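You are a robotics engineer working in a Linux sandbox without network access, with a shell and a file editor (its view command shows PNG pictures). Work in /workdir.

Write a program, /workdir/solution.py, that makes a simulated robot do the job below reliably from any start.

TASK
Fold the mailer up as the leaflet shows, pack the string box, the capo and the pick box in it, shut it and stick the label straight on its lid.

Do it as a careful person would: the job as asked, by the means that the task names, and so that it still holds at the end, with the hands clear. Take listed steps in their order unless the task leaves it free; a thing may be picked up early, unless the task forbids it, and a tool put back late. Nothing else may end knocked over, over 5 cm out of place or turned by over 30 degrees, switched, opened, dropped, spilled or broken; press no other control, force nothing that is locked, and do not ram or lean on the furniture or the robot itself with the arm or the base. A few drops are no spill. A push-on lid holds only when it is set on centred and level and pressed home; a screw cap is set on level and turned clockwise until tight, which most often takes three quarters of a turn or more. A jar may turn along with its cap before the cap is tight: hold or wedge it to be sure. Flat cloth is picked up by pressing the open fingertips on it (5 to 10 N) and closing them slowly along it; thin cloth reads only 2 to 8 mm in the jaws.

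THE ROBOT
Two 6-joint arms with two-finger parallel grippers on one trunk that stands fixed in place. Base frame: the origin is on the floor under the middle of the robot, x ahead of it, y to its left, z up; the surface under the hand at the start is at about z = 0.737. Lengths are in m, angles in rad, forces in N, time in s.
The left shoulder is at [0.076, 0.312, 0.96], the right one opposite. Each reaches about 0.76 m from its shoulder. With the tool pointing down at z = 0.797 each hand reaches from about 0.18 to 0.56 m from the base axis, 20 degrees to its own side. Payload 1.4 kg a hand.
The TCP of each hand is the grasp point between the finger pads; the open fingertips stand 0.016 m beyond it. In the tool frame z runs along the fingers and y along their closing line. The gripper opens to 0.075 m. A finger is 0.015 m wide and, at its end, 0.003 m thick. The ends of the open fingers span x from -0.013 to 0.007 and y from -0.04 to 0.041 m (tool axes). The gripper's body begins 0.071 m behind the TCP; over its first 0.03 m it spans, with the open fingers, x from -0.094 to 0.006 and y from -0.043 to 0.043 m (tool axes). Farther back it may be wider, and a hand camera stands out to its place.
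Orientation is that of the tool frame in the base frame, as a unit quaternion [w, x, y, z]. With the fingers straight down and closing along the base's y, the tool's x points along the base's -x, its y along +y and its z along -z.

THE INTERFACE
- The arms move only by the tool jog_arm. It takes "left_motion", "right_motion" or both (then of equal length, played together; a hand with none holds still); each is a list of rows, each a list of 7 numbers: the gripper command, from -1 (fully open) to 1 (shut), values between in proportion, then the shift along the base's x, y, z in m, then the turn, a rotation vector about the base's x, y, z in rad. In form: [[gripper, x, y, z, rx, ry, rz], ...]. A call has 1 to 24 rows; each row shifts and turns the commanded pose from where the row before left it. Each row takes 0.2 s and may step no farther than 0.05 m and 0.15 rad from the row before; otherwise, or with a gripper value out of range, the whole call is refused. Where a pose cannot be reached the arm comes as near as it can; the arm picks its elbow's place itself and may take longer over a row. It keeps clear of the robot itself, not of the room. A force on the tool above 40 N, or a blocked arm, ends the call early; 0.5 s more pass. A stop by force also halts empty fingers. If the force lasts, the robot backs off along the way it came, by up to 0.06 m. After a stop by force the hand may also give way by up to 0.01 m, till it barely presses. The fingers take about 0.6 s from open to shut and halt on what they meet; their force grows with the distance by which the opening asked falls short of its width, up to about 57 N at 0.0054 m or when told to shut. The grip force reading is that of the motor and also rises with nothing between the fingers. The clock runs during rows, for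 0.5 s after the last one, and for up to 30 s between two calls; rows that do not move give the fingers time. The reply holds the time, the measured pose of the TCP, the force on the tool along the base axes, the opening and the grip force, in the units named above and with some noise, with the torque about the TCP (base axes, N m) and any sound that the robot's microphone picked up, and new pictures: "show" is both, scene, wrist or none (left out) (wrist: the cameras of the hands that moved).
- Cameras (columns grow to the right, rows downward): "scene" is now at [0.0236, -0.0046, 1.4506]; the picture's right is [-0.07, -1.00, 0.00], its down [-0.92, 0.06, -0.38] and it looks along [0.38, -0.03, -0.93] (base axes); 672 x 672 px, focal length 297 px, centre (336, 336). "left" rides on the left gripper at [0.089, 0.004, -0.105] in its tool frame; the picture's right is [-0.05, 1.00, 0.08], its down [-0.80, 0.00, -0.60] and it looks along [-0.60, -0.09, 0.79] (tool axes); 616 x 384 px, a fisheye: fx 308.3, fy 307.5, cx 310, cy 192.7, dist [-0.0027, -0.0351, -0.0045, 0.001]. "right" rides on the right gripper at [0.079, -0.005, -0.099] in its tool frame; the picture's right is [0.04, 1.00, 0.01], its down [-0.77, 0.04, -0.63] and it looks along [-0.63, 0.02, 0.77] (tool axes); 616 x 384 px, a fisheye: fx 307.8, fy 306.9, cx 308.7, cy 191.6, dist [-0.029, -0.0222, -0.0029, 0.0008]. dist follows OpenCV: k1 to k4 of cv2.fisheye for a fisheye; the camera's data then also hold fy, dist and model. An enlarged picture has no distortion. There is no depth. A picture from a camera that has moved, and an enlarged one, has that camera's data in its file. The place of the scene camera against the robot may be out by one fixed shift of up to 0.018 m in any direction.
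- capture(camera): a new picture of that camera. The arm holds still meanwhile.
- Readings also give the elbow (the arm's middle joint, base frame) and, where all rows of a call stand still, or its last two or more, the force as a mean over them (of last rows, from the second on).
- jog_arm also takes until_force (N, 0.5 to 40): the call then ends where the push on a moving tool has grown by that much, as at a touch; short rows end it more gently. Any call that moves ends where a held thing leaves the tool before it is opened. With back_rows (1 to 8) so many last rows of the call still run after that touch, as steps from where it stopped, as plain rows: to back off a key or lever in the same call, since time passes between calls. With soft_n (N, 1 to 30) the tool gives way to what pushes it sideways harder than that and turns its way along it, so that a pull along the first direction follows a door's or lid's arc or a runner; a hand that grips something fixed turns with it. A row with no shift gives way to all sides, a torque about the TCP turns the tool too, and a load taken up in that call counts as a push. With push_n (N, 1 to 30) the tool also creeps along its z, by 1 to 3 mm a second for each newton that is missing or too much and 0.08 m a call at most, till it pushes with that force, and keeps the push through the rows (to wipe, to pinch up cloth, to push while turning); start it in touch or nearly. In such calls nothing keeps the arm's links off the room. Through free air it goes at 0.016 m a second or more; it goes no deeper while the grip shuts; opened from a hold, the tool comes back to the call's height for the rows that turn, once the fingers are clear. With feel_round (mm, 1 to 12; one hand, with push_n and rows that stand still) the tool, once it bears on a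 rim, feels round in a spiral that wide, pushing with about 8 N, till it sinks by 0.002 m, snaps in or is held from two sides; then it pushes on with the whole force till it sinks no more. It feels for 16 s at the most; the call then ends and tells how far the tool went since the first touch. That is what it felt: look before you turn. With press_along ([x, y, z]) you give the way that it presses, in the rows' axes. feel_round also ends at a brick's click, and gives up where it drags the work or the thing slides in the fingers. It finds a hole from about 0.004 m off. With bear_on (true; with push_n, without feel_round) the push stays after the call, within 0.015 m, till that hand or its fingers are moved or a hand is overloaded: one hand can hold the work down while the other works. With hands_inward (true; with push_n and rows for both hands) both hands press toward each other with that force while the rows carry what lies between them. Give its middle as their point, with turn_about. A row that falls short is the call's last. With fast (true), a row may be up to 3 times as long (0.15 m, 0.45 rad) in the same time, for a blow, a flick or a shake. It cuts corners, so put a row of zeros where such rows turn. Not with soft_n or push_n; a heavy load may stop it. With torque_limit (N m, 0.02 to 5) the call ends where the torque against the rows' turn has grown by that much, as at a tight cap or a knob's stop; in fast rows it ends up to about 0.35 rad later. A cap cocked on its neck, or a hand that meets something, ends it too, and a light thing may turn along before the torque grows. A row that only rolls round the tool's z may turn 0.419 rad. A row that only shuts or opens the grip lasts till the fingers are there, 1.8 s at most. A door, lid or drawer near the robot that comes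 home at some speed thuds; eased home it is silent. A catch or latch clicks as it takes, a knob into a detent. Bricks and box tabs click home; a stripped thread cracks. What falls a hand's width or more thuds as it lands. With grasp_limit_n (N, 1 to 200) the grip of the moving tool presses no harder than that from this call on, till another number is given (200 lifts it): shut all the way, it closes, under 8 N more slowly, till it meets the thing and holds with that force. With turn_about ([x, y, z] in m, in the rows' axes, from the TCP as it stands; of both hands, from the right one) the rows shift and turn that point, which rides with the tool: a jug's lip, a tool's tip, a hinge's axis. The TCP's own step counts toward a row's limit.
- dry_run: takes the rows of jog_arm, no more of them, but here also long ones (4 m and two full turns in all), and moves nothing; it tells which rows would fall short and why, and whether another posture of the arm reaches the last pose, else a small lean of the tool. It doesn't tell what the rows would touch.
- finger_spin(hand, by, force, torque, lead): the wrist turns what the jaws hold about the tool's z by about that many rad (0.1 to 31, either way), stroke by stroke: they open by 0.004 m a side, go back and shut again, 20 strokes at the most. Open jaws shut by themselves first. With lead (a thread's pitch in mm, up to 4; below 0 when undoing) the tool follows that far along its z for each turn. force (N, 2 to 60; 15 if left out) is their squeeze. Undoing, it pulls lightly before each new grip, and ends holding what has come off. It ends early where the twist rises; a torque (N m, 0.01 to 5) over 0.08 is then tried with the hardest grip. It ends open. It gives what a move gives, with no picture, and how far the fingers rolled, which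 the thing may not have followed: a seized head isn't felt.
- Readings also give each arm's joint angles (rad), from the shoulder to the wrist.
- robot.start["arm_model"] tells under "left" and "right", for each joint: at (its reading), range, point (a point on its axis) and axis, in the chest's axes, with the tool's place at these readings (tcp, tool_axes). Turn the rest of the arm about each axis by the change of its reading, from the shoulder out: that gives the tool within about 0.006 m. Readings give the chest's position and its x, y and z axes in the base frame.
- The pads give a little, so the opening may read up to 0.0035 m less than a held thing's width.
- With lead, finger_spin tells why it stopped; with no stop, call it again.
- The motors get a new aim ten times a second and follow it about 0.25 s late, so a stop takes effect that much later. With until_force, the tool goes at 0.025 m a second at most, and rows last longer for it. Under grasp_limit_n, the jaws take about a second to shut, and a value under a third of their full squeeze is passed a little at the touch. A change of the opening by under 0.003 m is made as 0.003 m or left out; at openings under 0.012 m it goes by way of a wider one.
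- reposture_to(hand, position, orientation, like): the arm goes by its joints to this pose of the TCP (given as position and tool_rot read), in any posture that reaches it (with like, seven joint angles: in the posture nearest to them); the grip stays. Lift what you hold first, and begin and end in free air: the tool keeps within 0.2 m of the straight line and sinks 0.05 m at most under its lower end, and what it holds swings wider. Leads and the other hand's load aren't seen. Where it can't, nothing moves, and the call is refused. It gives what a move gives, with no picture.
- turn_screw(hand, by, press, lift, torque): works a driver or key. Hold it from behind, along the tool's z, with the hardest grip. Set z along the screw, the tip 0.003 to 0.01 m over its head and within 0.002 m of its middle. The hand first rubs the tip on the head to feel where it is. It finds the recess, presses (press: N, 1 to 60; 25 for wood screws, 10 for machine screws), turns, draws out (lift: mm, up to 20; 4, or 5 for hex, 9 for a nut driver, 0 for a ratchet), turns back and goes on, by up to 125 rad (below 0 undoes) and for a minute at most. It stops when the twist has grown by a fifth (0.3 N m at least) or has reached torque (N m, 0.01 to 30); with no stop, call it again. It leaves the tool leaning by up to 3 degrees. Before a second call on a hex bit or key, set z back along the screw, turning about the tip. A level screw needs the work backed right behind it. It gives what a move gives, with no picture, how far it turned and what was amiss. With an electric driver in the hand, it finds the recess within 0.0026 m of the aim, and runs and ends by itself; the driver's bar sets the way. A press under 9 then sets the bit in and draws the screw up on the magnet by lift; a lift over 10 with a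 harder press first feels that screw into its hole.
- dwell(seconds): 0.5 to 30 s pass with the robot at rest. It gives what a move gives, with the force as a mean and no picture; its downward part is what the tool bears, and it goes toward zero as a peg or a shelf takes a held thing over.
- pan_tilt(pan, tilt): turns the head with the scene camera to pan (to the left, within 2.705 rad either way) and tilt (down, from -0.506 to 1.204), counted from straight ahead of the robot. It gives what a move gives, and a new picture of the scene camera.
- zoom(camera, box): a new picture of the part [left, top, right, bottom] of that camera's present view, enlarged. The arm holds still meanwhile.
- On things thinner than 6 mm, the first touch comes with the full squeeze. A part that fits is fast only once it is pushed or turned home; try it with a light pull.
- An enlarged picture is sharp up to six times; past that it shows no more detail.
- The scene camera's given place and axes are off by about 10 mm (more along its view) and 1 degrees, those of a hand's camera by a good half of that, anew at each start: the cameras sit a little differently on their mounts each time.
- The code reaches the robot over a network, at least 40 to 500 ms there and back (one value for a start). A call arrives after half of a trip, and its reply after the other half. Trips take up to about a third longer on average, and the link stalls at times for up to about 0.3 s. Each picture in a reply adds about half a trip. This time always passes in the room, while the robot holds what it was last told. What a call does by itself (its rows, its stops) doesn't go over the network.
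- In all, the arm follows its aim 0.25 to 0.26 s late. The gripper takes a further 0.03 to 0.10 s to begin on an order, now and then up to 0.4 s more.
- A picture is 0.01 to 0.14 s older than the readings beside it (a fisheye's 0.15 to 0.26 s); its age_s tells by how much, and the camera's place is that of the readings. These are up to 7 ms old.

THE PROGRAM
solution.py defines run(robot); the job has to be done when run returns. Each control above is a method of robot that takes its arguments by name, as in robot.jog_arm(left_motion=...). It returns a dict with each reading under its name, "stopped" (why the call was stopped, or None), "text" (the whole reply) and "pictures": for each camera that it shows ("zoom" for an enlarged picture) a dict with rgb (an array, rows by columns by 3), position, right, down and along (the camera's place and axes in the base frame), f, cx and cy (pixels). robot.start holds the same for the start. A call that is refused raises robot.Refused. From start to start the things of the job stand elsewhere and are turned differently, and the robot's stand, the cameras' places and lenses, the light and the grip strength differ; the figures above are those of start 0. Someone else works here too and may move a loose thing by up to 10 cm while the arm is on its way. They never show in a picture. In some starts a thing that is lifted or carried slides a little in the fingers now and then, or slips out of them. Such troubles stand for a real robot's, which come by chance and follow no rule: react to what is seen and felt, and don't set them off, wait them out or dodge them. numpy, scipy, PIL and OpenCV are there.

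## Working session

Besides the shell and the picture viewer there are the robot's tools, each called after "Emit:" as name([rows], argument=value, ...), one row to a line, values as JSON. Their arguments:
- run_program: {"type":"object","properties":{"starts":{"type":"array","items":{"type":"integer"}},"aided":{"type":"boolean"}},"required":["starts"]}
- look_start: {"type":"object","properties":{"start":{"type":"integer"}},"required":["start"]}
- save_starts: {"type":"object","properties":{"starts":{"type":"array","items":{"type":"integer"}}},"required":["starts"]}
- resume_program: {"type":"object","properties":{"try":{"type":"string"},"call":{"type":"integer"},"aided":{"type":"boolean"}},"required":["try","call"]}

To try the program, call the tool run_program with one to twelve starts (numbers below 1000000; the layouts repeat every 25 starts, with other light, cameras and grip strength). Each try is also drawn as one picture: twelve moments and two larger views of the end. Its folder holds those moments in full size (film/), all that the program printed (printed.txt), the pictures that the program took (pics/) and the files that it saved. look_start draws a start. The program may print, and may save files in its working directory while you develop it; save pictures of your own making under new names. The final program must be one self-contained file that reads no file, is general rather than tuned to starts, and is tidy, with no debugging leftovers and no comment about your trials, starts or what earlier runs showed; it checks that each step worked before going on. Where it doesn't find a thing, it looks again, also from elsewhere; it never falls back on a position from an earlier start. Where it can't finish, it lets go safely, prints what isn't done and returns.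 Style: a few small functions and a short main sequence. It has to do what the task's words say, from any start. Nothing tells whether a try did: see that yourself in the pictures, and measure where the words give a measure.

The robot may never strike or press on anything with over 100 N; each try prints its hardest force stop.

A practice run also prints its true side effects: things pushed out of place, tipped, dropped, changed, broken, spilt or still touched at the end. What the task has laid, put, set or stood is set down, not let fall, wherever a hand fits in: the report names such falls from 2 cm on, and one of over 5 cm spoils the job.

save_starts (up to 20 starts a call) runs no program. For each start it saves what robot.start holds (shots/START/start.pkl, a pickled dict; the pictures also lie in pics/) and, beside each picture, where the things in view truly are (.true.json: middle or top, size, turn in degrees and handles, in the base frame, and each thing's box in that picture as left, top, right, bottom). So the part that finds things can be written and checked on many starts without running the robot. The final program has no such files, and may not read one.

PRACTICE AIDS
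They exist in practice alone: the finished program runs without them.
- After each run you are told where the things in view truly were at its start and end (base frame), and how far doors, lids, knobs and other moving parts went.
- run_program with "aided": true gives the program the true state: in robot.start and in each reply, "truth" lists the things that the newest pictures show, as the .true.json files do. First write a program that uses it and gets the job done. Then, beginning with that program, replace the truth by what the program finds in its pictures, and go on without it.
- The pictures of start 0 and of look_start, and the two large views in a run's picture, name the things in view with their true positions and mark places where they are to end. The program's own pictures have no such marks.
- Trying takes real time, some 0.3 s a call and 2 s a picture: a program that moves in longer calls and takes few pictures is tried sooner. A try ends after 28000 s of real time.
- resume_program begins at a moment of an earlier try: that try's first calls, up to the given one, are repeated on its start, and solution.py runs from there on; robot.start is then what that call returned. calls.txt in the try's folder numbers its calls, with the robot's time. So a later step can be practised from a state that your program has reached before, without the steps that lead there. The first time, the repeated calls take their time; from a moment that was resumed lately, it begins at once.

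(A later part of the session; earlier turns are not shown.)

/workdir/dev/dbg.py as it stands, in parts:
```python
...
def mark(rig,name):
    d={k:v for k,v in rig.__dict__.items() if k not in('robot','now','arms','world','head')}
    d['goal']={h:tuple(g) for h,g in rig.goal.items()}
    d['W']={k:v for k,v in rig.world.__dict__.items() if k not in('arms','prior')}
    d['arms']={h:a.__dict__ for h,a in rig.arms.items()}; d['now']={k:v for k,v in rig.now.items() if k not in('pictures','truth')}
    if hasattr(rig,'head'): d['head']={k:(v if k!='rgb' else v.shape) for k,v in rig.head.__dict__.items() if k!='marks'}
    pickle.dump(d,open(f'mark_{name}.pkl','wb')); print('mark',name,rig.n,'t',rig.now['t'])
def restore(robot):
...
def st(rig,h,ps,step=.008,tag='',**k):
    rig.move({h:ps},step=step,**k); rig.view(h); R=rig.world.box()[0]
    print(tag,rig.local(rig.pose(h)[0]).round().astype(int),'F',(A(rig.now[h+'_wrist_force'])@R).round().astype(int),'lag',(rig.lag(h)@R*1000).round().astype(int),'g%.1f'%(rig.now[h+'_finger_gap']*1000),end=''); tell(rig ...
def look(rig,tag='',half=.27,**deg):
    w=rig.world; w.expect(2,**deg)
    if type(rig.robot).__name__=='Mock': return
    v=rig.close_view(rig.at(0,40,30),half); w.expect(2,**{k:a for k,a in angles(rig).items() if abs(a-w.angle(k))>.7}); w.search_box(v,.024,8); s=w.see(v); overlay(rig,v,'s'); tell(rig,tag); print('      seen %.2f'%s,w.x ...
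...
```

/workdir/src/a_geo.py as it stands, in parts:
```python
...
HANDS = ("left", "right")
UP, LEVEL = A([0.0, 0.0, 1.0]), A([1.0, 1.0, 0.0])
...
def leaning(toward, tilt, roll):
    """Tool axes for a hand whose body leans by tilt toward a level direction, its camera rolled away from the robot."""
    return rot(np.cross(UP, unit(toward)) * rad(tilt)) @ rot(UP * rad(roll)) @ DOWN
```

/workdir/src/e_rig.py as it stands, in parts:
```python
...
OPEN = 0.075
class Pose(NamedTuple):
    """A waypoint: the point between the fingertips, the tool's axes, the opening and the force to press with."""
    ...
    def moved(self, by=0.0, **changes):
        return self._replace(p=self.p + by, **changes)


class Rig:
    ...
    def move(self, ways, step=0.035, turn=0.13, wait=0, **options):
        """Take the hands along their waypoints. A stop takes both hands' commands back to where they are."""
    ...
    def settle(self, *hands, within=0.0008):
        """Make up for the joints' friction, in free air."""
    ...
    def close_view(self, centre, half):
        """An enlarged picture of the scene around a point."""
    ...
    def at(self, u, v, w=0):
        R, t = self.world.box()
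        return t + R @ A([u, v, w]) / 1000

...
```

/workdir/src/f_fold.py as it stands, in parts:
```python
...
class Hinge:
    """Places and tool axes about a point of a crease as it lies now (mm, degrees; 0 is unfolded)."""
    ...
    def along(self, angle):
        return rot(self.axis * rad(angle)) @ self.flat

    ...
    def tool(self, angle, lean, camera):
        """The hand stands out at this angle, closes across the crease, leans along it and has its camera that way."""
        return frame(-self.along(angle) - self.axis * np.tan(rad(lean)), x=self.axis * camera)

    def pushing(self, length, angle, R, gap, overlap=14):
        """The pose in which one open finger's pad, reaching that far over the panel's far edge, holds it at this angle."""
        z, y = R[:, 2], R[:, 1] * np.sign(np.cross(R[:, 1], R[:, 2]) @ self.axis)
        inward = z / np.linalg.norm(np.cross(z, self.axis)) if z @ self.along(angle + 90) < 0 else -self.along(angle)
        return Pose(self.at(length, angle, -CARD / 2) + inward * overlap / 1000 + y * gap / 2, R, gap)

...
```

```bash
cd /workdir && cat dev/dbg.py dev/x1.py dev/x15.py dev/x16.py dev/x17.py
```

```text
# ---- development helpers
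import pickle,base64,zlib,time
np.set_printoptions(suppress=True,precision=1,linewidth=170)
_call=Rig.call
def _c(self,control,**k):
    r=_call(self,control,**k); self.n=getattr(self,'n',0)+1
    if control=='jog_arm':
        extra=[l for l in r['text'].split('\n') if l and not l.startswith(('t:','left_','right_','chest','head','truth','left joints','right joints','pictures','stops so far'))]
        if r['stopped'] or extra:
            print('  !',self.n,r['stopped'],[e[:12]+'..'+e[-100:] for e in extra]); self.bad=getattr(self,'bad',0)+('reach' in r['text'])
            if self.bad>3: raise SystemExit
    return r
Rig.call=_c
def mark(rig,name):
    d={k:v for k,v in rig.__dict__.items() if k not in('robot','now','arms','world','head')}
    d['goal']={h:tuple(g) for h,g in rig.goal.items()}
    d['W']={k:v for k,v in rig.world.__dict__.items() if k not in('arms','prior')}
    d['arms']={h:a.__dict__ for h,a in rig.arms.items()}; d['now']={k:v for k,v in rig.now.items() if k not in('pictures','truth')}
    if hasattr(rig,'head'): d['head']={k:(v if k!='rgb' else v.shape) for k,v in rig.head.__dict__.items() if k!='marks'}
    pickle.dump(d,open(f'mark_{name}.pkl','wb')); print('mark',name,rig.n,'t',rig.now['t'])
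def restore(robot):
    if type(robot).__name__=="Mock": robot.resume(pickle.loads(zlib.decompress(base64.b64decode(STATE))))
    d=pickle.loads(zlib.decompress(base64.b64decode(STATE))); rig=Rig.__new__(Rig); rig.robot=robot; rig.arms={}
    for h,a in d.pop('arms').items(): rig.arms[h]=Arm.__new__(Arm); rig.arms[h].__dict__=a
    for a in rig.arms.values(): a.p,a.R,a.points,a.axes=a.forward(a.UPRIGHT); a.at=a.UPRIGHT
    rig.world=World(rig.arms); rig.world.__dict__.update(d.pop('W'))
    if 'head' in d: rig.head=View.__new__(View); rig.head.__dict__=d.pop('head'); rig.head.rgb=np.zeros(rig.head.rgb,np.uint8)
    rig.__dict__.update(d); rig.now.update(robot.start)
    rig.goal={h:Pose(*g) if len(g)>2 else Pose(*g,OPEN) for h,g in rig.goal.items()}; return rig
def things(rig):
    t=rig.now.get('truth',[]); t=t['things'] if isinstance(t,dict) else t
    return {x['name']:x for x in t}
SHORT={'front wall':'front','back wall':'back','lid':'lid','tuck flap':'tuck'}
for s_,k_ in(('right','R'),('left','L')):
    for a_,b_ in(('front ear','fear'),('back ear','bear'),('outer wall','outer'),('wall top','top'),('inner wall','inner'),('lid wing','wing')): SHORT[s_+' '+a_]=b_+k_
def angles(rig):
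    if type(rig.robot).__name__=='Mock': return {}
    return {SHORT[n[7:]]:t['now'] for n,t in things(rig).items() if n.startswith('mailer') and 'now' in t}
LAST={}
def tell(rig,tag=''):
    T=things(rig); m=T.get('mailer'); s=''
    if m: 
        b=np.r_[A(m['centre'])*1000,m['yaw'],m['tilt']]
        if np.abs(b-LAST.get('box',0)).max()>1.5: LAST['box']=b; s='box '+str(b.round().astype(int))
    a={k:v for k,v in sorted(angles(rig).items()) if abs(v-LAST.get(k,0))>1.5}; LAST.update(a)
    print(' ',rig.n,tag,s,' '.join(f'{k}={v:.0f}' for k,v in a.items()))
def show(rig,h,tag=''):
    R=rig.world.box()[0]
    print(rig.n,tag,h[0],'at',rig.local(rig.pose(h)[0]),'lag',rig.lag(h)@R*1000,'F',A(rig.now[h+'_wrist_force'])@R,'gap %.1f'%(rig.now[h+'_finger_gap']*1000))
def peek(rig,u,v,w=20,half=.13,tag=''):
    V=rig.close_view(rig.at(u,v,w),half); tell(rig,tag); return V
def overlay(rig,view,name):
    im=view.rgb.copy(); uv,vis,good=view.marks
    for q,g in zip(uv[vis],good[vis]): cv2.circle(im,(int(round(q[0])),int(round(q[1]))),1,(0,255,0) if g else (255,0,0),-1)
    cv2.imwrite(f'ov_{rig.n:03d}_{name}.png',im[...,::-1])
def T(rig,du,dv,tilt,x=None,y=None):
    """tool leaning toward (du,dv) by tilt"""
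    d=rig.way(du,dv); z=-d*np.sin(rad(tilt))-UP*np.cos(rad(tilt))
    return frame(z,x=None if x is None else rig.way(*x),y=None if y is None else rig.way(*y))
LOG=[]
def logq(rig,h):
    q=rig.joints(h); arm=rig.arms[h]; p,R,pts,ax=arm.forward(q); pr,Rr=read_pose(rig.now,h); ps,Rs=rig.sent[h]
    qc,_=arm.inverse(p+ps-pr,Rs@Rr.T@R,q,0); F=A(rig.now[h+'_wrist_force']); Tq=A(rig.now[h+'_wrist_torque']); tcp=A(rig.now[h+'_position'])
    tau=np.cross(ax,tcp-pts)@F+ax@Tq; LOG.append(np.r_[qc-q,tau]); pickle.dump(LOG,open('logq.pkl','wb'))
def true_obstacles(rig):
    T=things(rig)
    for n in('string box','capo','pick box'):
        if n in T: t=T[n]; rig.obstacles[n]=(A(t['centre']),rot(UP*rad(t['yaw'])),A(t['size'])/2)
    if 'label' in T:
        t=T['label']; R=rot(UP*rad(t['yaw'])); rig.obstacles['feeder']=(A(t['centre'])+R@[0,.026,-.036],R,A([.06,.071,.04]))
_best=Rig.best
def describe(rig,P):
    R=rig.world.box()[0].T@P.R; b=-R[:,2]
    return f"{rig.local(P.p).round().astype(int)} tilt {np.degrees(np.arccos(b[2])):.0f}@{np.degrees(np.arctan2(b[1],b[0])):.0f} cam@{np.degrees(np.arctan2(R[1,0],R[0,0])):.0f}"
def _b(self,options,*a,**k):
    t=time.process_time(); w=_best(self,options,*a,**k); c,room,ch=self.verdict
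    if not k.get('tips') or c>8: print('  plan cost %.1f room %.0f'%(c,room*1000),'%.1fs'%(time.process_time()-t),'travel' if k.get('tips') else ' | '.join(f'{h[0]} d{options[h][ch[h]][0]:.1f} '+describe(self,w[h][0]) for h in w))
    return w
Rig.best=_b
def relook(rig,h,way):
    w=rig.world; box=w.box(); v=rig.view(h); w.expect(2,**{k:a for k,a in angles(rig).items() if abs(a-w.angle(k))>.7}); w.loosen(); s=w.see(v); overlay(rig,v,h[0]); print('  relook %.2f'%s,(w.box()[1]-box[1])*1000); return rig.follow(way,box)
def st(rig,h,ps,step=.008,tag='',**k):
    rig.move({h:ps},step=step,**k); rig.view(h); R=rig.world.box()[0]
    print(tag,rig.local(rig.pose(h)[0]).round().astype(int),'F',(A(rig.now[h+'_wrist_force'])@R).round().astype(int),'lag',(rig.lag(h)@R*1000).round().astype(int),'g%.1f'%(rig.now[h+'_finger_gap']*1000),end=''); tell(rig)
def look(rig,tag='',half=.27,**deg):
    w=rig.world; w.expect(2,**deg)
    if type(rig.robot).__name__=='Mock': return
    v=rig.close_view(rig.at(0,40,30),half); w.expect(2,**{k:a for k,a in angles(rig).items() if abs(a-w.angle(k))>.7}); w.search_box(v,.024,8); s=w.see(v); overlay(rig,v,'s'); tell(rig,tag); print('      seen %.2f'%s,w.x[w.BOX][:3]*1000,np.degrees(w.x[w.BOX][5]).round(1))
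def tr(rig,h,ps,step=.012,tag='',pic=True,**k):
    for p in ps:
        rig.track(h,[p],step=step,**k); R=rig.world.box()[0]
        if pic: rig.view(h)
        else: rig.close_view(rig.at(0,20,30),.2)
        print(tag,rig.local(rig.pose(h)[0]).round().astype(int),'e',((p.p-rig.pose(h)[0])@R*1000).round().astype(int),'F',A(rig.now[h+'_wrist_force'])@R,'lag',(rig.lag(h)@R*1000).round().astype(int),'g%.1f'%(rig.now[h+'_finger_gap']*1000),end=''); tell(rig)
def moment(rig,h,hinge):
    F=A(rig.now[h+'_wrist_force']); Tq=A(rig.now[h+'_wrist_torque']); tcp=A(rig.now[h+'_position'])
    return -(Tq+np.cross(tcp-hinge.point,F))@hinge.axis
def why(rig,h,options,card=None,n=4):
    card=rig.world.card() if card is None else card
    cost,room,balls=rig.rate(h,options,card,False); arm=rig.arms[h]
    sl=[arm.slack(arm.inverse(A([p.p for p in o[1]]),A([p.R for p in o[1]]))).min() for o in options]
    for i in np.lexsort((-A(sl),cost))[:n]:
        way=options[i][1]; q=arm.inverse(A([p.p for p in way]),A([p.R for p in way])); S=np.minimum(q-arm.range[:,0],arm.range[:,1]-q); c=balls[i,:,0]
        def at(M): k=np.unravel_index(M.argmin(),M.shape); return '%.0f@%d/%d'%(M.min()*1000,*k)
        s='table '+at((c[...,2]-RADII-rig.at(0,0)[2])+(np.arange(len(RADII))<2))
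        for name,(middle,axes,half) in rig.obstacles.items():
            b=np.abs((c-middle)@axes)-half; D=np.linalg.norm(np.maximum(b,0),axis=2)+np.minimum(b.max(2),0)-RADII
            if D.min()<.02: s+=f' {name} '+at(D)
        print('  why',h[0],i,'cost %.1f d%.1f'%(cost[i],options[i][0]),'slack',at(S),s,'card',at(cKDTree(card).query(c)[0]-RADII+(np.arange(len(RADII))<2)),'|',describe(rig,way[len(way)//2]),'>',describe(rig,way[-1]))
_b1=Rig.best
def _b2(self,options,cards=None,**k):
    try: w=_b1(self,options,cards,**k)
    except Trouble:
        for h in options: why(self,h,options[h],(cards or {}).get(h))
        raise
    if self.verdict[0]>10:
        for h in options: why(self,h,[options[h][self.verdict[2][h]]],(cards or {}).get(h))
    return w
Rig.best=_b2

WATCH=[None]
def _watch(rig,h,drift):
    if not WATCH[0]: return
    R=rig.world.box()[0]
    if WATCH[0]=='hand': rig.view(h)
    else: rig.close_view(rig.at(0,20,30),.2)
    print(rig.local(rig.pose(h)[0]).round().astype(int),'e',((rig.goal[h].p-rig.pose(h)[0])@R*1000).round().astype(int),'F',(A(rig.now[h+'_wrist_force'])@R).round().astype(int),'trim',(rig.trim[h]@R*1000).round().astype(int),'d',(drift@R*1000).round().astype(int)[:2],end=''); tell(rig)
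Rig.watch=_watch
def handle(rig,wall):
    L,R=HANDS; f=FORE[wall]; ear=wall[0]+'earL'
    way=set_to(rig,L,list(ear_handle_options(rig,L,wall)),[(abs(u-10)/30+(50-v)/20,u,f*v) for u in(-10,20,50,80) for v in(30,48)],12,[ear,wall,'outerL'],**{wall:54})
    way=relook(rig,L,way); prise(rig,L,way[:10]); rig.trim[L]*=0
    rig.move({L:[way[9].moved(rig.way(-1,0,1)*.015,force=np.zeros(3)),way[10]]},step=.015)
    st(rig,L,way[11:14],.01,'pinch',wait=3); st(rig,L,way[14:16],.008,'lift',turn=.08,wait=8)
    rig.move({L:[way[15].moved(gap=.04)]},wait=1); rig.move({L:way[16:18]},step=.025); rig.move({L:way[18:]+[way[-1].moved(force=-2*UP)]},step=.012,wait=5); let_up(rig,L,R)
    look(rig,**{wall:18,ear:9}); mark(rig,wall)
def ears(rig,h):
    w=rig.world; s=SIDE[h]
    for wall in('front','back'):
        ear=wall[0]+'ear'+END[h]; opts=list(ear_fold_options(rig,h,wall,135))
        if wall=='front': way=set_to(rig,h,opts,[(abs(u-40)/30,-s*u,0) for u in(40,60,80)],16,[ear])
        else: way=rig.best({h:opts},{h:w.card([ear])})[h]; rig.travel({h:way[0]})
        rig.move({h:way[1:-1]},step=.015,wait=10); st(rig,h,way[-1:],.02); look(rig,**{ear:72})
def run(robot):
    rig=Rig(robot); w=rig.world; m=things(rig)['mailer']; true_obstacles(rig)
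    w.reset(w.BOX,[*m['centre'][:2],m['centre'][2]-.0014,0,0,rad(m['yaw'])],[.003,.003,.003,0,0,.02])
    park={'left':Pose(A([.26,.36,.93]),DOWN,OPEN),'right':Pose(A([.26,-.36,.93]),DOWN,OPEN)}
    rig.move({h:[park[h]] for h in HANDS}); rig.turn_head(0,1.15); true_obstacles(rig)
    v=rig.close_view(rig.at(0,80),.28); v.shift=w.search_turn(v); print('scene',w.see(v))
    for h,s in(('left',1),('right',-1)):
        views=[]; good=0
        for dx,dy,dz,az,tilt,roll in((.0,.03,.13,0,0,0),(.04,.1,.08,60,25,45),(.06,.0,.08,180,25,55),(.0,.08,.09,90,40,0),(-.04,.02,.08,0,10,-30),(.03,-.04,.08,120,40,-60),(-.02,.06,.08,90,10,-90),(.07,.05,.07,160,35,-100)):
            p=Pose(rig.at(0,0)+[dx,s*dy,dz],leaning([np.cos(rad(az)),s*np.sin(rad(az)),0],tilt,s*roll),OPEN)
            if rig.arms[h].slack(rig.arms[h].inverse(p.p,p.R))<.1: print('skip',h,az,tilt,roll); continue
            rig.travel({h:p,**({'left':park['left']} if h=='right' and not views else {})}); v=rig.view(h)
            if not good: v.shift=w.search_turn(v)
            p0=rig.local(rig.pose(h)[0]); sh=w.see(v,(16,10,6,4,2.5,2) if good<4 else (8,5,3,2)); good+=sh>.55; views.append(v)
            print(h,round(sh,2),rig.local(rig.pose(h)[0])-p0)
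        print(w.see_fingertips(views),np.degrees(w.x[w.OFFSET[h]]),w.x[w.MOUNT[h]]*1000)
    mark(rig,'cal')
def run(robot):
    rig=restore(robot); w=rig.world; L,R=HANDS
    way=set_to(rig,L,list(front_sweep_options(rig,L,158)),[(abs(u+10)/15+abs(v-10)/15,u,v) for u in(-10,5,20,40) for v in(10,25)],22,['front'],front=158)
    rig.move({L:way[1:2]}); WATCH[0]='hand'
    print(rig.track(L,way[2:])); rig.call('dwell',seconds=3)
    rig.trim[L]*=0; rig.move({L:[above(p,0) for p in way[-1:-8:-1]],R:[rig.goal[R].moved(force=-22*UP)]},step=.015); rig.shift(L,UP*.04); let_up(rig,R); look(rig,front=92); mark(rig,'fup')
    handle(rig,'back')
    way=set_to(rig,L,list(lid_raise_options(rig,L,106)),[(abs(u)/30+abs(v-10)/15,u,v) for u in(0,20,40) for v in(10,0,-15)],13,['lid','wingL'],back=101,lid=10)
    rig.move({L:way[1:3]},step=.015); rig.move({L:way[3:-3]},step=.015,wait=15); peek(rig,0,0,half=.2); rig.move({L:way[-3:]},step=.025); let_up(rig,R); look(rig,back=57); mark(rig,'half')
    way=set_to(rig,L,list(lid_over_options(rig,L,158)),[(0,186,0)],24,['tuck','lid','back'],back=160)
    rig.move({L:way[1:2]},step=.015)
    for a,b in((2,6),(6,7),(7,8),(8,9),(9,10)): rig.move({L:way[a:b]},step=.02); peek(rig,0,0,half=.2)
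    rig.call('dwell',seconds=3); peek(rig,0,0,half=.2)
    rig.move({L:way[10:]},step=.025); let_up(rig,R); look(rig,back=92); mark(rig,'walls')
def run(robot):
    rig=restore(robot); w=rig.world; L,R=HANDS; h=L; flap=[n+END[h] for n in('outer','top','inner')]
    way=rig.best({h:list(side_lift_options(rig,h))},{h:w.card(flap)})[h]
    rig.travel({h:way[0]}); way=relook(rig,h,way); prise(rig,h,way[:12]); rig.call('dwell',seconds=1.5); rig.trim[h]*=0
    st(rig,h,way[12:16],.02,'off'); st(rig,h,way[16:23],.012,'top',wait=15); st(rig,h,way[23:30],.02,'over'); st(rig,h,way[30:31],.012,'pinch',wait=3); assert type(robot).__name__=='Mock' or rig.now[h+'_finger_gap']>.001; st(rig,h,way[31:34],.01,'lift',wait=10)
    st(rig,h,way[34:],.012,'open'); look(rig,**{flap[0]:28,flap[1]:66}); mark(rig,'lifted')
    way=rig.best({h:list(side_roll_options(rig,h))},{h:w.card(flap+[e+END[h] for e in('fear','bear')])})[h]
    st(rig,h,way[:3],.02,'under'); WATCH[0]='hand'; rig.track(h,way[3:7]); mark(rig,'raised')
    for k,p in enumerate(way[7:-2]):
        st(rig,h,[p],.008,k,wait=1); print(rig.now.get('sound',''),end='')
        rig.trim[h]*=.6
    st(rig,h,way[-2:-1],wait=3); st(rig,h,way[-1:],.02); look(rig); mark(rig,'rolled')
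def run(robot):
    rig=restore(robot); w=rig.world; L,R=HANDS; h=L; s=-1
    outer=Hinge(rig,'outerL',-12)
    def fork(angle, tool, gap=OPEN, overlap=12, force=2.5, length=56):
        pose = outer.pushing(length, angle, outer.tool(tool, s * 22, s), max(gap, 0.0094), overlap)
        return pose.moved(gap=gap, force=force * outer.along(angle + 90))
    rig.trim[h]*=0
    st(rig,h,[fork(84,36,.04),fork(84,55,.04,13),fork(84,72,.04,16),fork(85,84,.04,22),fork(86,90,.036,32)],.008,'roll',wait=2)
    st(rig,h,[fork(87,90,.032,44)],.008,'deep',wait=2)
    for k in range(6):
        st(rig,h,[fork(88,90,0,46,1.5)],.008,'sq',wait=4); g=rig.now[h+'_finger_gap']
        if g<.0105: break
        st(rig,h,[fork(88,90,g+.012,46,1.5)],.008,'rel',wait=1)
    st(rig,h,[fork(90,90,.03,40,0).moved(outer.flat*.009)],wait=3); st(rig,h,[fork(90,90,.03,-25,0).moved(outer.flat*.009)],.02); look(rig); mark(rig,'rolled')
```

```bash
cd /workdir && cat m.py && ls runs | tail -8 && cat runs/054*/printed.txt && cat runs/054*/calls.txt | tail -22 | cut -c1-200 && ls runs/054*/pics | tail -30 && python3 m.py 054 500 3 0-400:left
```

```text
import sys,glob,os,re
from PIL import Image,ImageDraw
# usage: m.py RUN(or 'last') width cols pattern...   (pattern: glob on pic names, or index range a-b)
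def rundir(x):
    if x=='last': return sorted(glob.glob('runs/*'),key=os.path.getmtime)[-1]
    return sorted(glob.glob('runs/'+x+'*'))[-1] if not os.path.isdir('runs/'+x) else 'runs/'+x
if __name__=='__main__':
    d=rundir(sys.argv[1]); w=int(sys.argv[2]); cols=int(sys.argv[3]); fs=[]
    for p in sys.argv[4:]:
        if '/' in p: fs+=sorted(glob.glob(d+'/'+p))
        elif re.match(r'^\d+-\d+(:\w+)?$',p):
            r,*k=p.split(':'); a,b=map(int,r.split('-')); fs+=[f for f in sorted(glob.glob(d+'/pics/*'+(k[0] if k else '')+'.png')) if a<=int(os.path.basename(f).split('_')[0])<=b]
        else: fs+=sorted(glob.glob(d+'/pics/'+p+'*.png'))
    ims=[Image.open(f).convert('RGB') for f in fs]
    ims=[i.resize((w,int(i.height*w/i.width)),Image.LANCZOS) for i in ims]
    rows=[ims[i:i+cols] for i in range(0,len(ims),cols)]
    H=sum(max(i.height for i in r) for r in rows); M=Image.new('RGB',(w*min(cols,len(ims)),H)); y=0;k=0
    for r in rows:
        for j,i in enumerate(r):
            ImageDraw.Draw(i).text((3,3),os.path.basename(fs[k])[:-4],fill=(255,255,0)); M.paste(i,(j*w,y));k+=1
        y+=max(i.height for i in r)
    M.save('/tmp/a.png'); print(d,len(fs),M.size)
047_start13
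048_start13
049_start13
050_start13
051_start13
052_start13
053_start13
054_start13
  ! 213 stopped in row 17 (left hand): the held thing left the tool; the commanded pose is now the measured one ['stopped in r..pped in row 17 (left hand): the held thing left the tool; the commanded pose is now the measured one']
roll [-78   0  39] F [-3 -3  6] lag [  8   5 -10] g35.8  215  box [427  37 751 -89   0] back=77 bearL=92 fearL=92 fearR=-8 front=77 innerL=88 outerL=90 topL=42
  ! 216 stopped in row 3 (left hand): the held thing left the tool; the commanded pose is now the measured one ['stopped in r..opped in row 3 (left hand): the held thing left the tool; the commanded pose is now the measured one']
deep [-78   6  31] F [-3 -3  8] lag [  8   4 -13] g32.3  219  box [426  35 751 -89   0] back=78 bearL=90 fearL=90 front=78 innerL=100
sq [-87   7  29] F [-3 -6 10] lag [ -1   2 -15] g18.2  221   back=80 innerL=115 topL=48
rel [-80   9  16] F [-1  0  1] lag [ 3  0 -2] g30.1  223   bearR=-7 front=81 innerL=96 topL=60
sq [-90   9  15] F [1 1 2] lag [ 3  0 -1] g8.3  225   back=82 innerL=117 topL=62
 [-89   8  15] F [1 1 0] lag [-5 -4  2] g30.4  227   front=83 innerL=95 topL=68
 [-94 -22  77] F [ 0  2 -1] lag [0 0 6] g30.4  229   innerL=62 outerL=85
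  230   
      seen 0.89 [421.7  31.6 751.2] -90.3
mark rolled 230 t 344.1
209 320.7 s jog_arm
210 320.9 s capture
211 321.9 s jog_arm
212 322.1 s capture
213 327.1 s jog_arm
214 328.9 s jog_arm
215 329.1 s capture
216 331.0 s jog_arm
217 332.3 s jog_arm
218 333.3 s jog_arm
219 333.6 s capture
220 335.7 s jog_arm
221 335.9 s capture
222 337.9 s jog_arm
223 338.1 s capture
224 340.1 s jog_arm
225 340.3 s capture
226 342.2 s jog_arm
227 342.4 s capture
228 344.1 s jog_arm
229 344.3 s capture
230 344.6 s zoom
253_left.json
253_left.png
256_left.json
256_left.png
261_left.json
261_left.png
263_left.json
263_left.png
265_left.json
265_left.png
267_left.json
267_left.png
269_left.json
269_left.png
271_left.json
271_left.png
272_zoom.json
272_zoom.png
runs/054_start13 8 (1500, 933)
```

View /tmp/a.png

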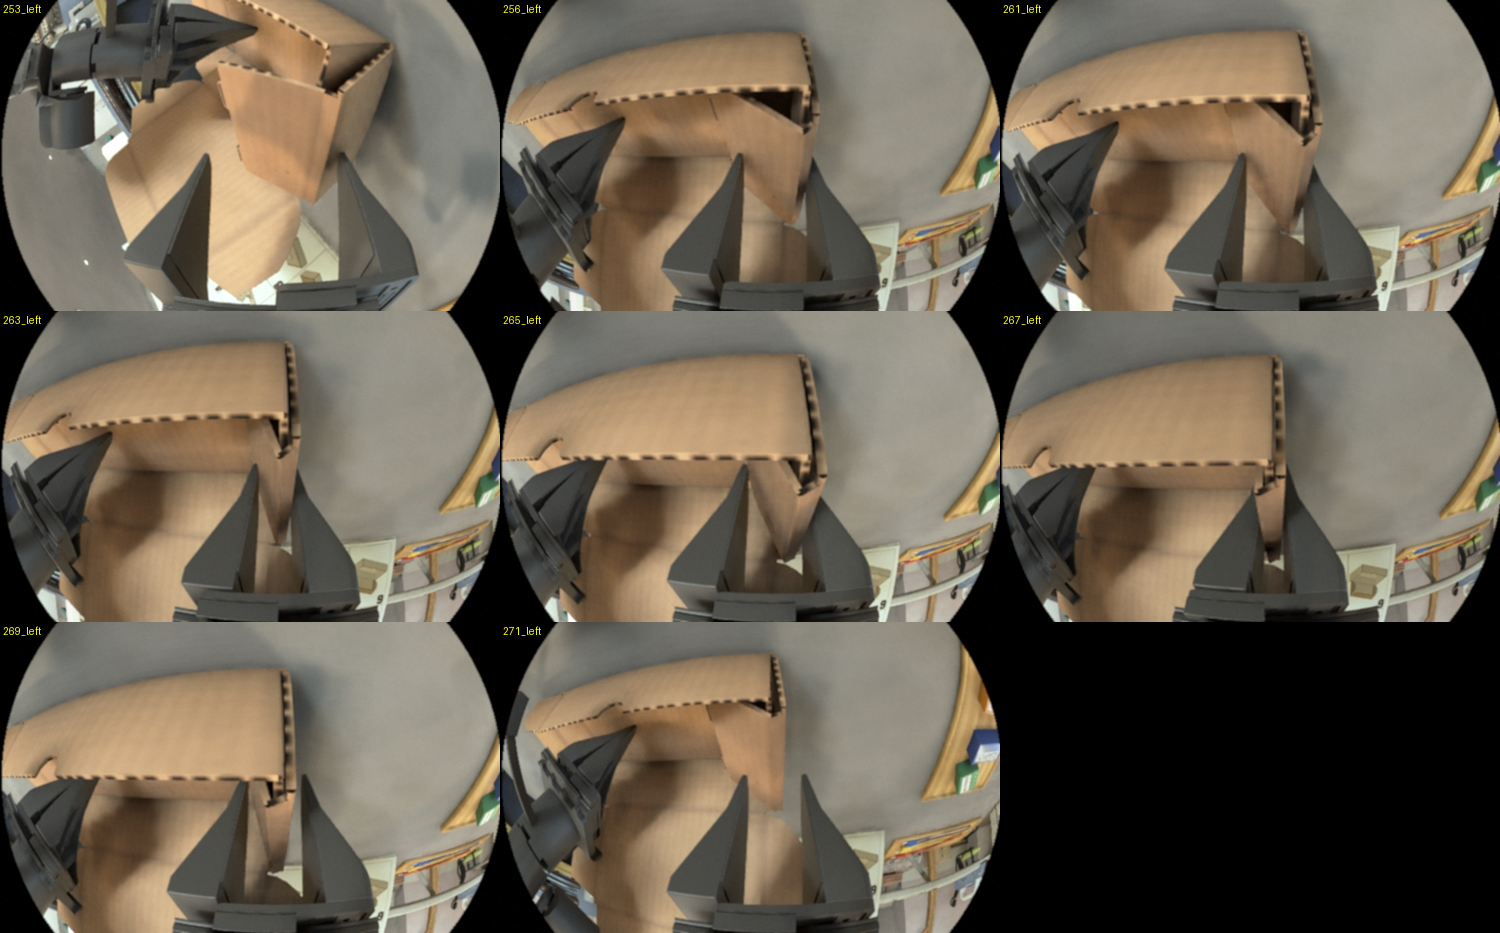

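```bash
cd /workdir && cat > dev/x18.py <<'E'
def run(robot):
    rig=restore(robot); w=rig.world; L,R=HANDS; h=L; s=-1
    outer=Hinge(rig,'outerL',-12)
    def fork(angle, tool, gap=OPEN, overlap=12, force=2.5, length=56):
        pose = outer.pushing(length, angle, outer.tool(tool, s * 22, s), max(gap, 0.0094), overlap)
        return pose.moved(gap=gap, force=force * outer.along(angle + 90))
    rig.trim[h]*=0
    st(rig,h,[fork(82,90,.06,-20,0),fork(82,90,.06,30,0)],.015,'down')
    st(rig,h,[fork(88,90,.03,42,1.5)],.008,'in',wait=2)
    for k in range(3):
        st(rig,h,[fork(89,90,0,42,1.5)],.008,'sq',wait=10,grasp_limit_n=7); g=rig.now[h+'_finger_gap']
        if 'click' in rig.now['text']: break
        st(rig,h,[fork(89,90,0,50,1.5)],.008,'drag',wait=3)
        if 'click' in rig.now['text']: break
        st(rig,h,[fork(88,90,g+.012,42,1.5)],.008,'rel',wait=1)
    st(rig,h,[fork(90,90,.03,40,0).moved(outer.flat*.009)],wait=3); st(rig,h,[fork(90,90,.03,-25,0).moved(outer.flat*.009)],.02); look(rig); mark(rig,'rolled')
E
./mo x18 054 rolled
```

```text
resume 054_start13 call 230
mock calls 26 t 21.900000000000006
```

Emit:
resume_program(try="054_start13", call=230, aided=true)

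```text
start 13: the program ran to its end; ended at 376 s after 27 calls; force stops 0; side effects: pa mailer is still touched; picture: runs/055_start13/film.png
truly, at the start (base frame, m): mailer middle [0.399, 0.083, 0.751], turned -89.0 degrees; string box middle [0.335, 0.376, 0.764], turned -79.0 degrees; mailer inside top [0.403, 0.083, 0.753], turned -89.0 degrees; capo middle [0.419, 0.398, 0.765], turned -76.0 degrees; pick box middle [0.491, 0.401, 0.765], turned -145.0 degrees; label middle [0.572, -0.274, 0.825], turned -74.0 degrees; mailer right front ear middle [0.313, -0.04, 0.751], turned to -0.0 degrees (shut 90.0, open 0.0); mailer left inner wall middle [0.397, 0.27, 0.751], turned to 0.0 degrees (shut 90.0, open 0.0); mailer left wall top middle [0.398, 0.24, 0.751], turned to 0.0 degrees (shut 90.0, open 0.0); mailer front wall middle [0.31, 0.082, 0.751], turned to 0.0 degrees (shut 90.0, open 0.0); mailer left front ear middle [0.31, 0.204, 0.751], turned to -0.0 degrees (shut 90.0, open 0.0); mailer left outer wall middle [0.398, 0.209, 0.751], turned to 0.0 degrees (shut 90.0, open 0.0); spares tray middle [0.419, 0.398, 0.755], turned -76.0 degrees; mailer right outer wall middle [0.4, -0.043, 0.751], turned to 0.0 degrees (shut 90.0, open 0.0); mailer right wall top middle [0.401, -0.074, 0.751], turned to 0.0 degrees (shut 90.0, open 0.0); mailer right inner wall middle [0.401, -0.104, 0.751], turned to 0.0 degrees (shut 90.0, open 0.0)
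truly, at the end (base frame, m): mailer middle [0.426, 0.036, 0.751], turned -89.0 degrees; string box middle [0.335, 0.376, 0.764], turned -79.0 degrees; mailer inside top [0.43, 0.036, 0.753], turned -89.0 degrees; capo middle [0.419, 0.398, 0.765], turned -76.0 degrees; pick box middle [0.491, 0.401, 0.765], turned -145.0 degrees; label middle [0.572, -0.274, 0.825], turned -74.0 degrees; mailer left wall top middle [0.425, 0.133, 0.807], turned to 79.2 degrees (shut 90.0, open 0.0); mailer left front ear middle [0.388, 0.131, 0.78], turned to 89.1 degrees (shut 90.0, open 0.0); mailer left inner wall middle [0.425, 0.113, 0.787], turned to 63.2 degrees (shut 90.0, open 0.0); mailer left outer wall middle [0.425, 0.135, 0.779], turned to 87.3 degrees (shut 90.0, open 0.0); mailer front wall middle [0.362, 0.035, 0.778], turned to 84.1 degrees (shut 90.0, open 0.0); mailer back wall middle [0.49, 0.036, 0.779], turned to 84.0 degrees (shut 90.0, open 0.0); mailer right outer wall middle [0.427, -0.09, 0.751], turned to 0.3 degrees (shut 90.0, open 0.0); mailer left lid wing middle [0.493, 0.144, 0.867], turned to -0.9 degrees (shut 90.0, open 0.0); mailer right front ear middle [0.359, -0.087, 0.777], turned to -7.7 degrees (shut 90.0, open 0.0); mailer right back ear middle [0.495, -0.085, 0.777], turned to -6.9 degrees (shut 90.0, open 0.0)
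truly, parts that move: mailer right front ear turns from 90 (shut) to 0 (open) degrees: -0 at the start, -7.7 to -0 on the way, -7.7 at the end; mailer left inner wall turns from 90 (shut) to 0 (open) degrees: 0 at the start, -0.6 to 117.3 on the way, 63.2 at the end; mailer left wall top turns from 90 (shut) to 0 (open) degrees: 0 at the start, 0 to 84.5 on the way, 79.2 at the end; mailer front wall turns from 90 (shut) to 0 (open) degrees: 0 at the start, 0 to 84.1 on the way, 84.1 at the end; mailer left front ear turns from 90 (shut) to 0 (open) degrees: -0 at the start, -0 to 92.2 on the way, 89.1 at the end; mailer left outer wall turns from 90 (shut) to 0 (open) degrees: 0 at the start, 0 to 90.3 on the way, 87.3 at the end; mailer right outer wall turns from 90 (shut) to 0 (open) degrees: 0 at the start, 0 to 0.3 on the way, 0.3 at the end; mailer right wall top turns from 90 (shut) to 0 (open) degrees: 0 at the start, 0 to 0 on the way, 0 at the end
down [-78   0  26] F [0 0 0] lag [1 0 1] g60.2  232  box [426  36 751 -89   0] back=83 bearL=89 bearR=-7 fearL=89 fearR=-8 front=83 innerL=60 outerL=85 topL=69
in [-83   5  16] F [-2 -1  0] lag [6 2 2] g28.2  234   innerL=80 outerL=90 topL=77
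sq [-89   6  15] F [-1 -1  3] lag [2 2 3] g18.6  236   innerL=89 topL=79
drag [-89   6  14] F [-2 -3  6] lag [ 3  4 -4] g18.6  238   
rel [-82   9  17] F [-1  0  1] lag [ 6 -2  1] g30.7  240   
sq [-88   9  15] F [-1  0  1] lag [ 2 -2  3] g20.2  242   innerL=85 topL=82
drag [-88   9  15] F [-2 -3  5] lag [ 2  1 -5] g19.8  244   
rel [-82   9  17] F [-2  0  1] lag [ 6 -2  1] g32.0  246   innerL=72 outerL=88
sq [-88  10  16] F [-2  0  3] lag [ 1 -2  2] g20.5  248   innerL=82 topL=84
drag [-88  10  15] F [-2 -2  6] lag [ 2  1 -6] g20.5  250   
rel [-81   9  17] F [-2  0  0] lag [ 6 -2  0] g32.6  252   innerL=69
 [-88   8  16] F [-1  0  0] lag [-6 -4  1] g31.7  254   innerL=72
 [-91 -21  80] F [-1  0  0] lag [-2 -1  3] g31.7  256   innerL=63 topL=80
  257   
      seen 0.91 [422.   31.8 751.2] -90.5
mark rolled 257 t 374.9
```

```bash
cd /workdir && cat > dev/x18.py <<'E'
def run(robot):
    rig=restore(robot); w=rig.world; L,R=HANDS; h=L; s=-1
    outer=Hinge(rig,'outerL',-12)
    def fork(angle, tool, gap=OPEN, overlap=12, force=2.5, length=56):
        pose = outer.pushing(length, angle, outer.tool(tool, s * 22, s), max(gap, 0.0094), overlap)
        return pose.moved(gap=gap, force=force * outer.along(angle + 90))
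    rig.trim[h]*=0
    st(rig,h,[fork(82,90,.06,-20,0),fork(82,90,.06,30,0)],.015,'down')
    st(rig,h,[fork(88,90,.03,42,1.5)],.008,'in',wait=2)
    for k in (10,14,18,24,32,45,200):
        st(rig,h,[fork(89,90,0,42,1.5)],.008,f'sq{k}',wait=8,grasp_limit_n=k); g=rig.now[h+'_finger_gap']; print(rig.now[h+'_finger_force'])
        if 'click' in rig.now['text']: break
    st(rig,h,[fork(90,90,.03,40,0).moved(outer.flat*.009)],wait=3); st(rig,h,[fork(90,90,.03,-25,0).moved(outer.flat*.009)],.02); look(rig); mark(rig,'rolled')
E
./mo x18 054 rolled
```

```text
resume 054_start13 call 230
mock calls 22 t 22.100000000000005
```

Emit:
resume_program(try="054_start13", call=230, aided=true)

```text
start 13: the program ran to its end; ended at 374 s after 23 calls; force stops 0; side effects: pa mailer is still touched; picture: runs/056_start13/film.png
truly, at the start (base frame, m): mailer middle [0.399, 0.083, 0.751], turned -89.0 degrees; string box middle [0.335, 0.376, 0.764], turned -79.0 degrees; mailer inside top [0.403, 0.083, 0.753], turned -89.0 degrees; capo middle [0.419, 0.398, 0.765], turned -76.0 degrees; pick box middle [0.491, 0.401, 0.765], turned -145.0 degrees; label middle [0.572, -0.274, 0.825], turned -74.0 degrees; mailer right front ear middle [0.313, -0.04, 0.751], turned to -0.0 degrees (shut 90.0, open 0.0); mailer left inner wall middle [0.397, 0.27, 0.751], turned to 0.0 degrees (shut 90.0, open 0.0); mailer left wall top middle [0.398, 0.24, 0.751], turned to 0.0 degrees (shut 90.0, open 0.0); mailer front wall middle [0.31, 0.082, 0.751], turned to 0.0 degrees (shut 90.0, open 0.0); mailer left front ear middle [0.31, 0.204, 0.751], turned to -0.0 degrees (shut 90.0, open 0.0); mailer left outer wall middle [0.398, 0.209, 0.751], turned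 to 0.0 degrees (shut 90.0, open 0.0); spares tray middle [0.419, 0.398, 0.755], turned -76.0 degrees; mailer right outer wall middle [0.4, -0.043, 0.751], turned to 0.0 degrees (shut 90.0, open 0.0); mailer right wall top middle [0.401, -0.074, 0.751], turned to 0.0 degrees (shut 90.0, open 0.0); mailer right inner wall middle [0.401, -0.104, 0.751], turned to 0.0 degrees (shut 90.0, open 0.0)
truly, at the end (base frame, m): mailer middle [0.426, 0.036, 0.751], turned -89.0 degrees; string box middle [0.335, 0.376, 0.764], turned -79.0 degrees; mailer inside top [0.43, 0.036, 0.753], turned -89.0 degrees; capo middle [0.419, 0.398, 0.765], turned -76.0 degrees; pick box middle [0.491, 0.401, 0.765], turned -145.0 degrees; label middle [0.572, -0.274, 0.825], turned -74.0 degrees; mailer left wall top middle [0.425, 0.131, 0.807], turned to 69.6 degrees (shut 90.0, open 0.0); mailer left front ear middle [0.388, 0.13, 0.78], turned to 89.5 degrees (shut 90.0, open 0.0); mailer left inner wall middle [0.425, 0.127, 0.781], turned to 108.8 degrees (shut 90.0, open 0.0); mailer left outer wall middle [0.425, 0.134, 0.779], turned to 89.8 degrees (shut 90.0, open 0.0); mailer front wall middle [0.362, 0.035, 0.778], turned to 83.9 degrees (shut 90.0, open 0.0); mailer back wall middle [0.491, 0.036, 0.779], turned to 83.6 degrees (shut 90.0, open 0.0); mailer right outer wall middle [0.427, -0.09, 0.751], turned to 0.3 degrees (shut 90.0, open 0.0); mailer left back ear middle [0.462, 0.131, 0.78], turned to 89.5 degrees (shut 90.0, open 0.0); mailer left lid wing middle [0.494, 0.144, 0.867], turned to -0.9 degrees (shut 90.0, open 0.0); mailer right front ear middle [0.359, -0.087, 0.777], turned to -7.7 degrees (shut 90.0, open 0.0)
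truly, parts that move: mailer right front ear turns from 90 (shut) to 0 (open) degrees: -0 at the start, -7.7 to -0 on the way, -7.7 at the end; mailer left inner wall turns from 90 (shut) to 0 (open) degrees: 0 at the start, 0 to 109.1 on the way, 108.8 at the end; mailer left wall top turns from 90 (shut) to 0 (open) degrees: 0 at the start, 0 to 79.1 on the way, 69.6 at the end; mailer front wall turns from 90 (shut) to 0 (open) degrees: 0 at the start, 0 to 84 on the way, 83.9 at the end; mailer left front ear turns from 90 (shut) to 0 (open) degrees: -0 at the start, -0 to 89.6 on the way, 89.5 at the end; mailer left outer wall turns from 90 (shut) to 0 (open) degrees: 0 at the start, 0 to 90 on the way, 89.8 at the end; mailer right outer wall turns from 90 (shut) to 0 (open) degrees: 0 at the start, 0 to 0.3 on the way, 0.3 at the end; mailer right wall top turns from 90 (shut) to 0 (open) degrees: 0 at the start, 0 to 0 on the way, 0 at the end
down [-78   1  26] F [0 0 0] lag [0 0 1] g60.2  232  box [426  36 751 -89   0] back=83 bearR=-7 fearL=89 fearR=-8 front=83 innerL=60 outerL=85 topL=69
in [-83   5  15] F [-3 -2  0] lag [6 2 3] g28.2  234   innerL=80 outerL=90 topL=78
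sq10 [-88   7  14] F [-1 -1  1] lag [2 0 4] g18.6  236   innerL=89
6.3
sq14 [-90   7  14] F [-2 -1  0] lag [4 0 4] g13.4  238   innerL=104 topL=71
10.9
sq18 [-92   7  14] F [-2 -1  0] lag [6 1 4] g9.0  240   innerL=109
15.0
sq24 [-92   7  14] F [-1  0  0] lag [6 1 4] g9.0  242   
24.7
sq32 [-92   7  14] F [-1 -1  1] lag [6 1 4] g8.6  244   
31.2
sq45 [-92   7  14] F [-1  1  2] lag [6 1 4] g8.6  246   
52.8
sq200 [-92   7  14] F [-1  0  1] lag [6 1 4] g8.6  248   
53.0
 [-92   4  13] F [0 1 0] lag [-1  0  4] g30.4  250   
 [-94 -21  78] F [ 1  0 -1] lag [ 1 -1  4] g30.4  252   
  253   
      seen 0.88 [422.3  31.6 751.2] -90.5
mark rolled 253 t 373.5
```

```bash
cd /workdir && cat > dev/x19.py <<'E'
def run(robot):
    rig=restore(robot); w=rig.world; L,R=HANDS; h=L; s=-1
    rig.close_view(rig.at(-90,0,10),.07)
    Rt=rig.goal[L].R
    st(rig,L,[Pose(rig.at(-95,0,80),Rt,0)],.02,'above',wait=3)
    Rt=leaning([-1,0,0],15,-90)
    st(rig,L,[Pose(rig.at(-95,0,80),Rt,.04)],.02,'above',wait=3); rig.settle(L)
    for f in(3,8,14,22):
        rig.move({L:[Pose(rig.at(-94,0,58),Rt,.04,-f*UP)]},step=.008,wait=4); print(rig.now['text'][:900] if f==22 else '', [k for k in rig.now if not k.startswith(('left','right'))] if f==3 else '')
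        st(rig,L,[rig.goal[L]],tag=f)
    st(rig,L,[Pose(rig.at(-95,0,80),Rt,.04)],.02,'above',wait=3)
    rig.close_view(rig.at(-90,0,10),.07)
    st(rig,L,[Pose(rig.at(-85,0,75),leaning([-1,0,0],5,-90),.075)],.02,'above',wait=3)
    look(rig); mark(rig,'pressed')
E
./mo x19 056 rolled
```

```text
resume 056_start13 call 253
mock calls 22 t 18.599999999999994
```

Emit:
resume_program(try="056_start13", call=253, aided=true)

```text
start 13: the program ran to its end; ended at 402 s after 26 calls; force stops 0; side effects: pa mailer is still touched; picture: runs/057_start13/film.png
truly, at the start (base frame, m): mailer middle [0.399, 0.083, 0.751], turned -89.0 degrees; string box middle [0.335, 0.376, 0.764], turned -79.0 degrees; mailer inside top [0.403, 0.083, 0.753], turned -89.0 degrees; capo middle [0.419, 0.398, 0.765], turned -76.0 degrees; pick box middle [0.491, 0.401, 0.765], turned -145.0 degrees; label middle [0.572, -0.274, 0.825], turned -74.0 degrees; mailer right front ear middle [0.313, -0.04, 0.751], turned to -0.0 degrees (shut 90.0, open 0.0); mailer left inner wall middle [0.397, 0.27, 0.751], turned to 0.0 degrees (shut 90.0, open 0.0); mailer left wall top middle [0.398, 0.24, 0.751], turned to 0.0 degrees (shut 90.0, open 0.0); mailer front wall middle [0.31, 0.082, 0.751], turned to 0.0 degrees (shut 90.0, open 0.0); mailer left front ear middle [0.31, 0.204, 0.751], turned to -0.0 degrees (shut 90.0, open 0.0); mailer left outer wall middle [0.398, 0.209, 0.751], turned to 0.0 degrees (shut 90.0, open 0.0); spares tray middle [0.419, 0.398, 0.755], turned -76.0 degrees; mailer right outer wall middle [0.4, -0.043, 0.751], turned to 0.0 degrees (shut 90.0, open 0.0); mailer right wall top middle [0.401, -0.074, 0.751], turned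 to 0.0 degrees (shut 90.0, open 0.0); mailer right inner wall middle [0.401, -0.104, 0.751], turned to 0.0 degrees (shut 90.0, open 0.0)
truly, at the end (base frame, m): mailer middle [0.426, 0.036, 0.751], turned -89.0 degrees; string box middle [0.335, 0.376, 0.764], turned -79.0 degrees; mailer inside top [0.43, 0.036, 0.753], turned -89.0 degrees; label middle [0.572, -0.274, 0.825], turned -74.0 degrees; mailer left wall top middle [0.425, 0.131, 0.807], turned to 69.7 degrees (shut 90.0, open 0.0); mailer left inner wall middle [0.425, 0.127, 0.781], turned to 108.2 degrees (shut 90.0, open 0.0); mailer left outer wall middle [0.425, 0.134, 0.779], turned to 89.7 degrees (shut 90.0, open 0.0); mailer left front ear middle [0.388, 0.131, 0.78], turned to 89.5 degrees (shut 90.0, open 0.0); mailer front wall middle [0.362, 0.035, 0.778], turned to 83.9 degrees (shut 90.0, open 0.0); mailer left back ear middle [0.462, 0.131, 0.78], turned to 89.5 degrees (shut 90.0, open 0.0); mailer back wall middle [0.491, 0.036, 0.779], turned to 83.3 degrees (shut 90.0, open 0.0); mailer left lid wing middle [0.495, 0.144, 0.867], turned to -0.9 degrees (shut 90.0, open 0.0); mailer right outer wall middle [0.427, -0.09, 0.751], turned to 0.3 degrees (shut 90.0, open 0.0); mailer right front ear middle [0.359, -0.087, 0.777], turned to -7.7 degrees (shut 90.0, open 0.0); mailer right back ear middle [0.495, -0.085, 0.777], turned to -6.9 degrees (shut 90.0, open 0.0); mailer lid middle [0.495, 0.037, 0.866], turned to 5.2 degrees (shut 90.0, open 0.0)
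truly, parts that move: mailer right front ear turns from 90 (shut) to 0 (open) degrees: -0 at the start, -7.7 to -0 on the way, -7.7 at the end; mailer left inner wall turns from 90 (shut) to 0 (open) degrees: 0 at the start, 0 to 109.1 on the way, 108.2 at the end; mailer left wall top turns from 90 (shut) to 0 (open) degrees: 0 at the start, 0 to 79.1 on the way, 69.7 at the end; mailer front wall turns from 90 (shut) to 0 (open) degrees: 0 at the start, 0 to 84 on the way, 83.9 at the end; mailer left front ear turns from 90 (shut) to 0 (open) degrees: -0 at the start, -0 to 89.6 on the way, 89.5 at the end; mailer left outer wall turns from 90 (shut) to 0 (open) degrees: 0 at the start, 0 to 90 on the way, 89.7 at the end; mailer right outer wall turns from 90 (shut) to 0 (open) degrees: 0 at the start, 0 to 0.3 on the way, 0.3 at the end; mailer right wall top turns from 90 (shut) to 0 (open) degrees: 0 at the start, 0 to 0 on the way, 0 at the end
above [-93   1  79] F [1 0 0] lag [-2 -1  1] g0.0  256  box [426  36 751 -89   0] back=84 bearR=-7 fearL=90 fearR=-8 front=84 innerL=109 outerL=90 topL=70
above [-93   2  79] F [0 1 0] lag [-2 -2  1] g40.0  258   
 ['stopped', 'text', 't', 'chest position', 'chest axes', 'head pan, tilt', 'arm_model', '3.71 times; it has an f, cx and cy of its own', 'taken', '3.69 times; it has an f, cx and cy of its own', '3.67 times; it has an f, cx and cy of its own', '4.94 times; it has an f, cx and cy of its own', 'stopped in row 17 (left hand)', 'stopped in row 3 (left hand)', 'truth', 'pictures', '14.30 times; it has an f, cx and cy of its own']
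3 [-96  -5  64] F [ 0 -1  8] lag [ -3  -6 -12] g40.0  264   
 
8 [-96  -6  63] F [ 0  0 11] lag [ -7 -20 -27] g39.7  267   
 
14 [-96  -6  62] F [ 0  0 17] lag [-12 -39 -42] g39.7  270   
t: 395.7
left_position: [0.4128, 0.137, 0.8244]
left_tool_rot: [0.069, 0.699, 0.708, 0.073]
left_wrist_force: [-0.4, -1.4, 26.4]
left_mean force: [0.13, -0.07, 26.28]
left_wrist_torque: [-0.16, 0.46, 0.01]
left_finger_gap: 0.0394
left_finger_force: 0.0
left_joint angles: [0.576, 0.525, 0.0, 1.819, 0.632, 1.686, -0.99]
left_elbow: [0.1881, 0.217, 1.1881]
right_position: [0.4159, 0.0081, 0.7725]
right_tool_rot: [0.204, 0.25, 0.923, 0.21]
right_wrist_force: [0.4, -3.4, 16.1]
right_mean force: [0.87, -2.23, 16.77]
right_wrist_torque: [0.06, 0.01, 0.0]
right_finger_gap: 0.0
right_finger_force: 35.8
right_joint angles: [0.649, 0.649, 0.0, 1.995, -0.094, 1.634, 1.161]
right_elbow: [0.2031, -0.191, 1.1699]
left joints allow a turn about the tool's z of: [1.047, -3.142]
chest position: [-0.0004, 0.0001, 0.9597]
chest axes: [[1.0, 0.0, 0.0006], [0.0, 1.0, 0.0002], [-0.0006, -0.0002, 1.0]]
head pan 
22 [-98  -9  60] F [ 1  0 27] lag [-18 -62 -59] g39.4  273   
above [-96  -2  80] F [0 0 0] lag [-2  0  4] g40.0  275   
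above [-85  -3  78] F [ 1 -1 -1] lag [-2  1  0] g74.9  278   
  279   
      seen 0.83 [422.2  31.6 751.2] -90.5
mark pressed 279 t 401.6
```

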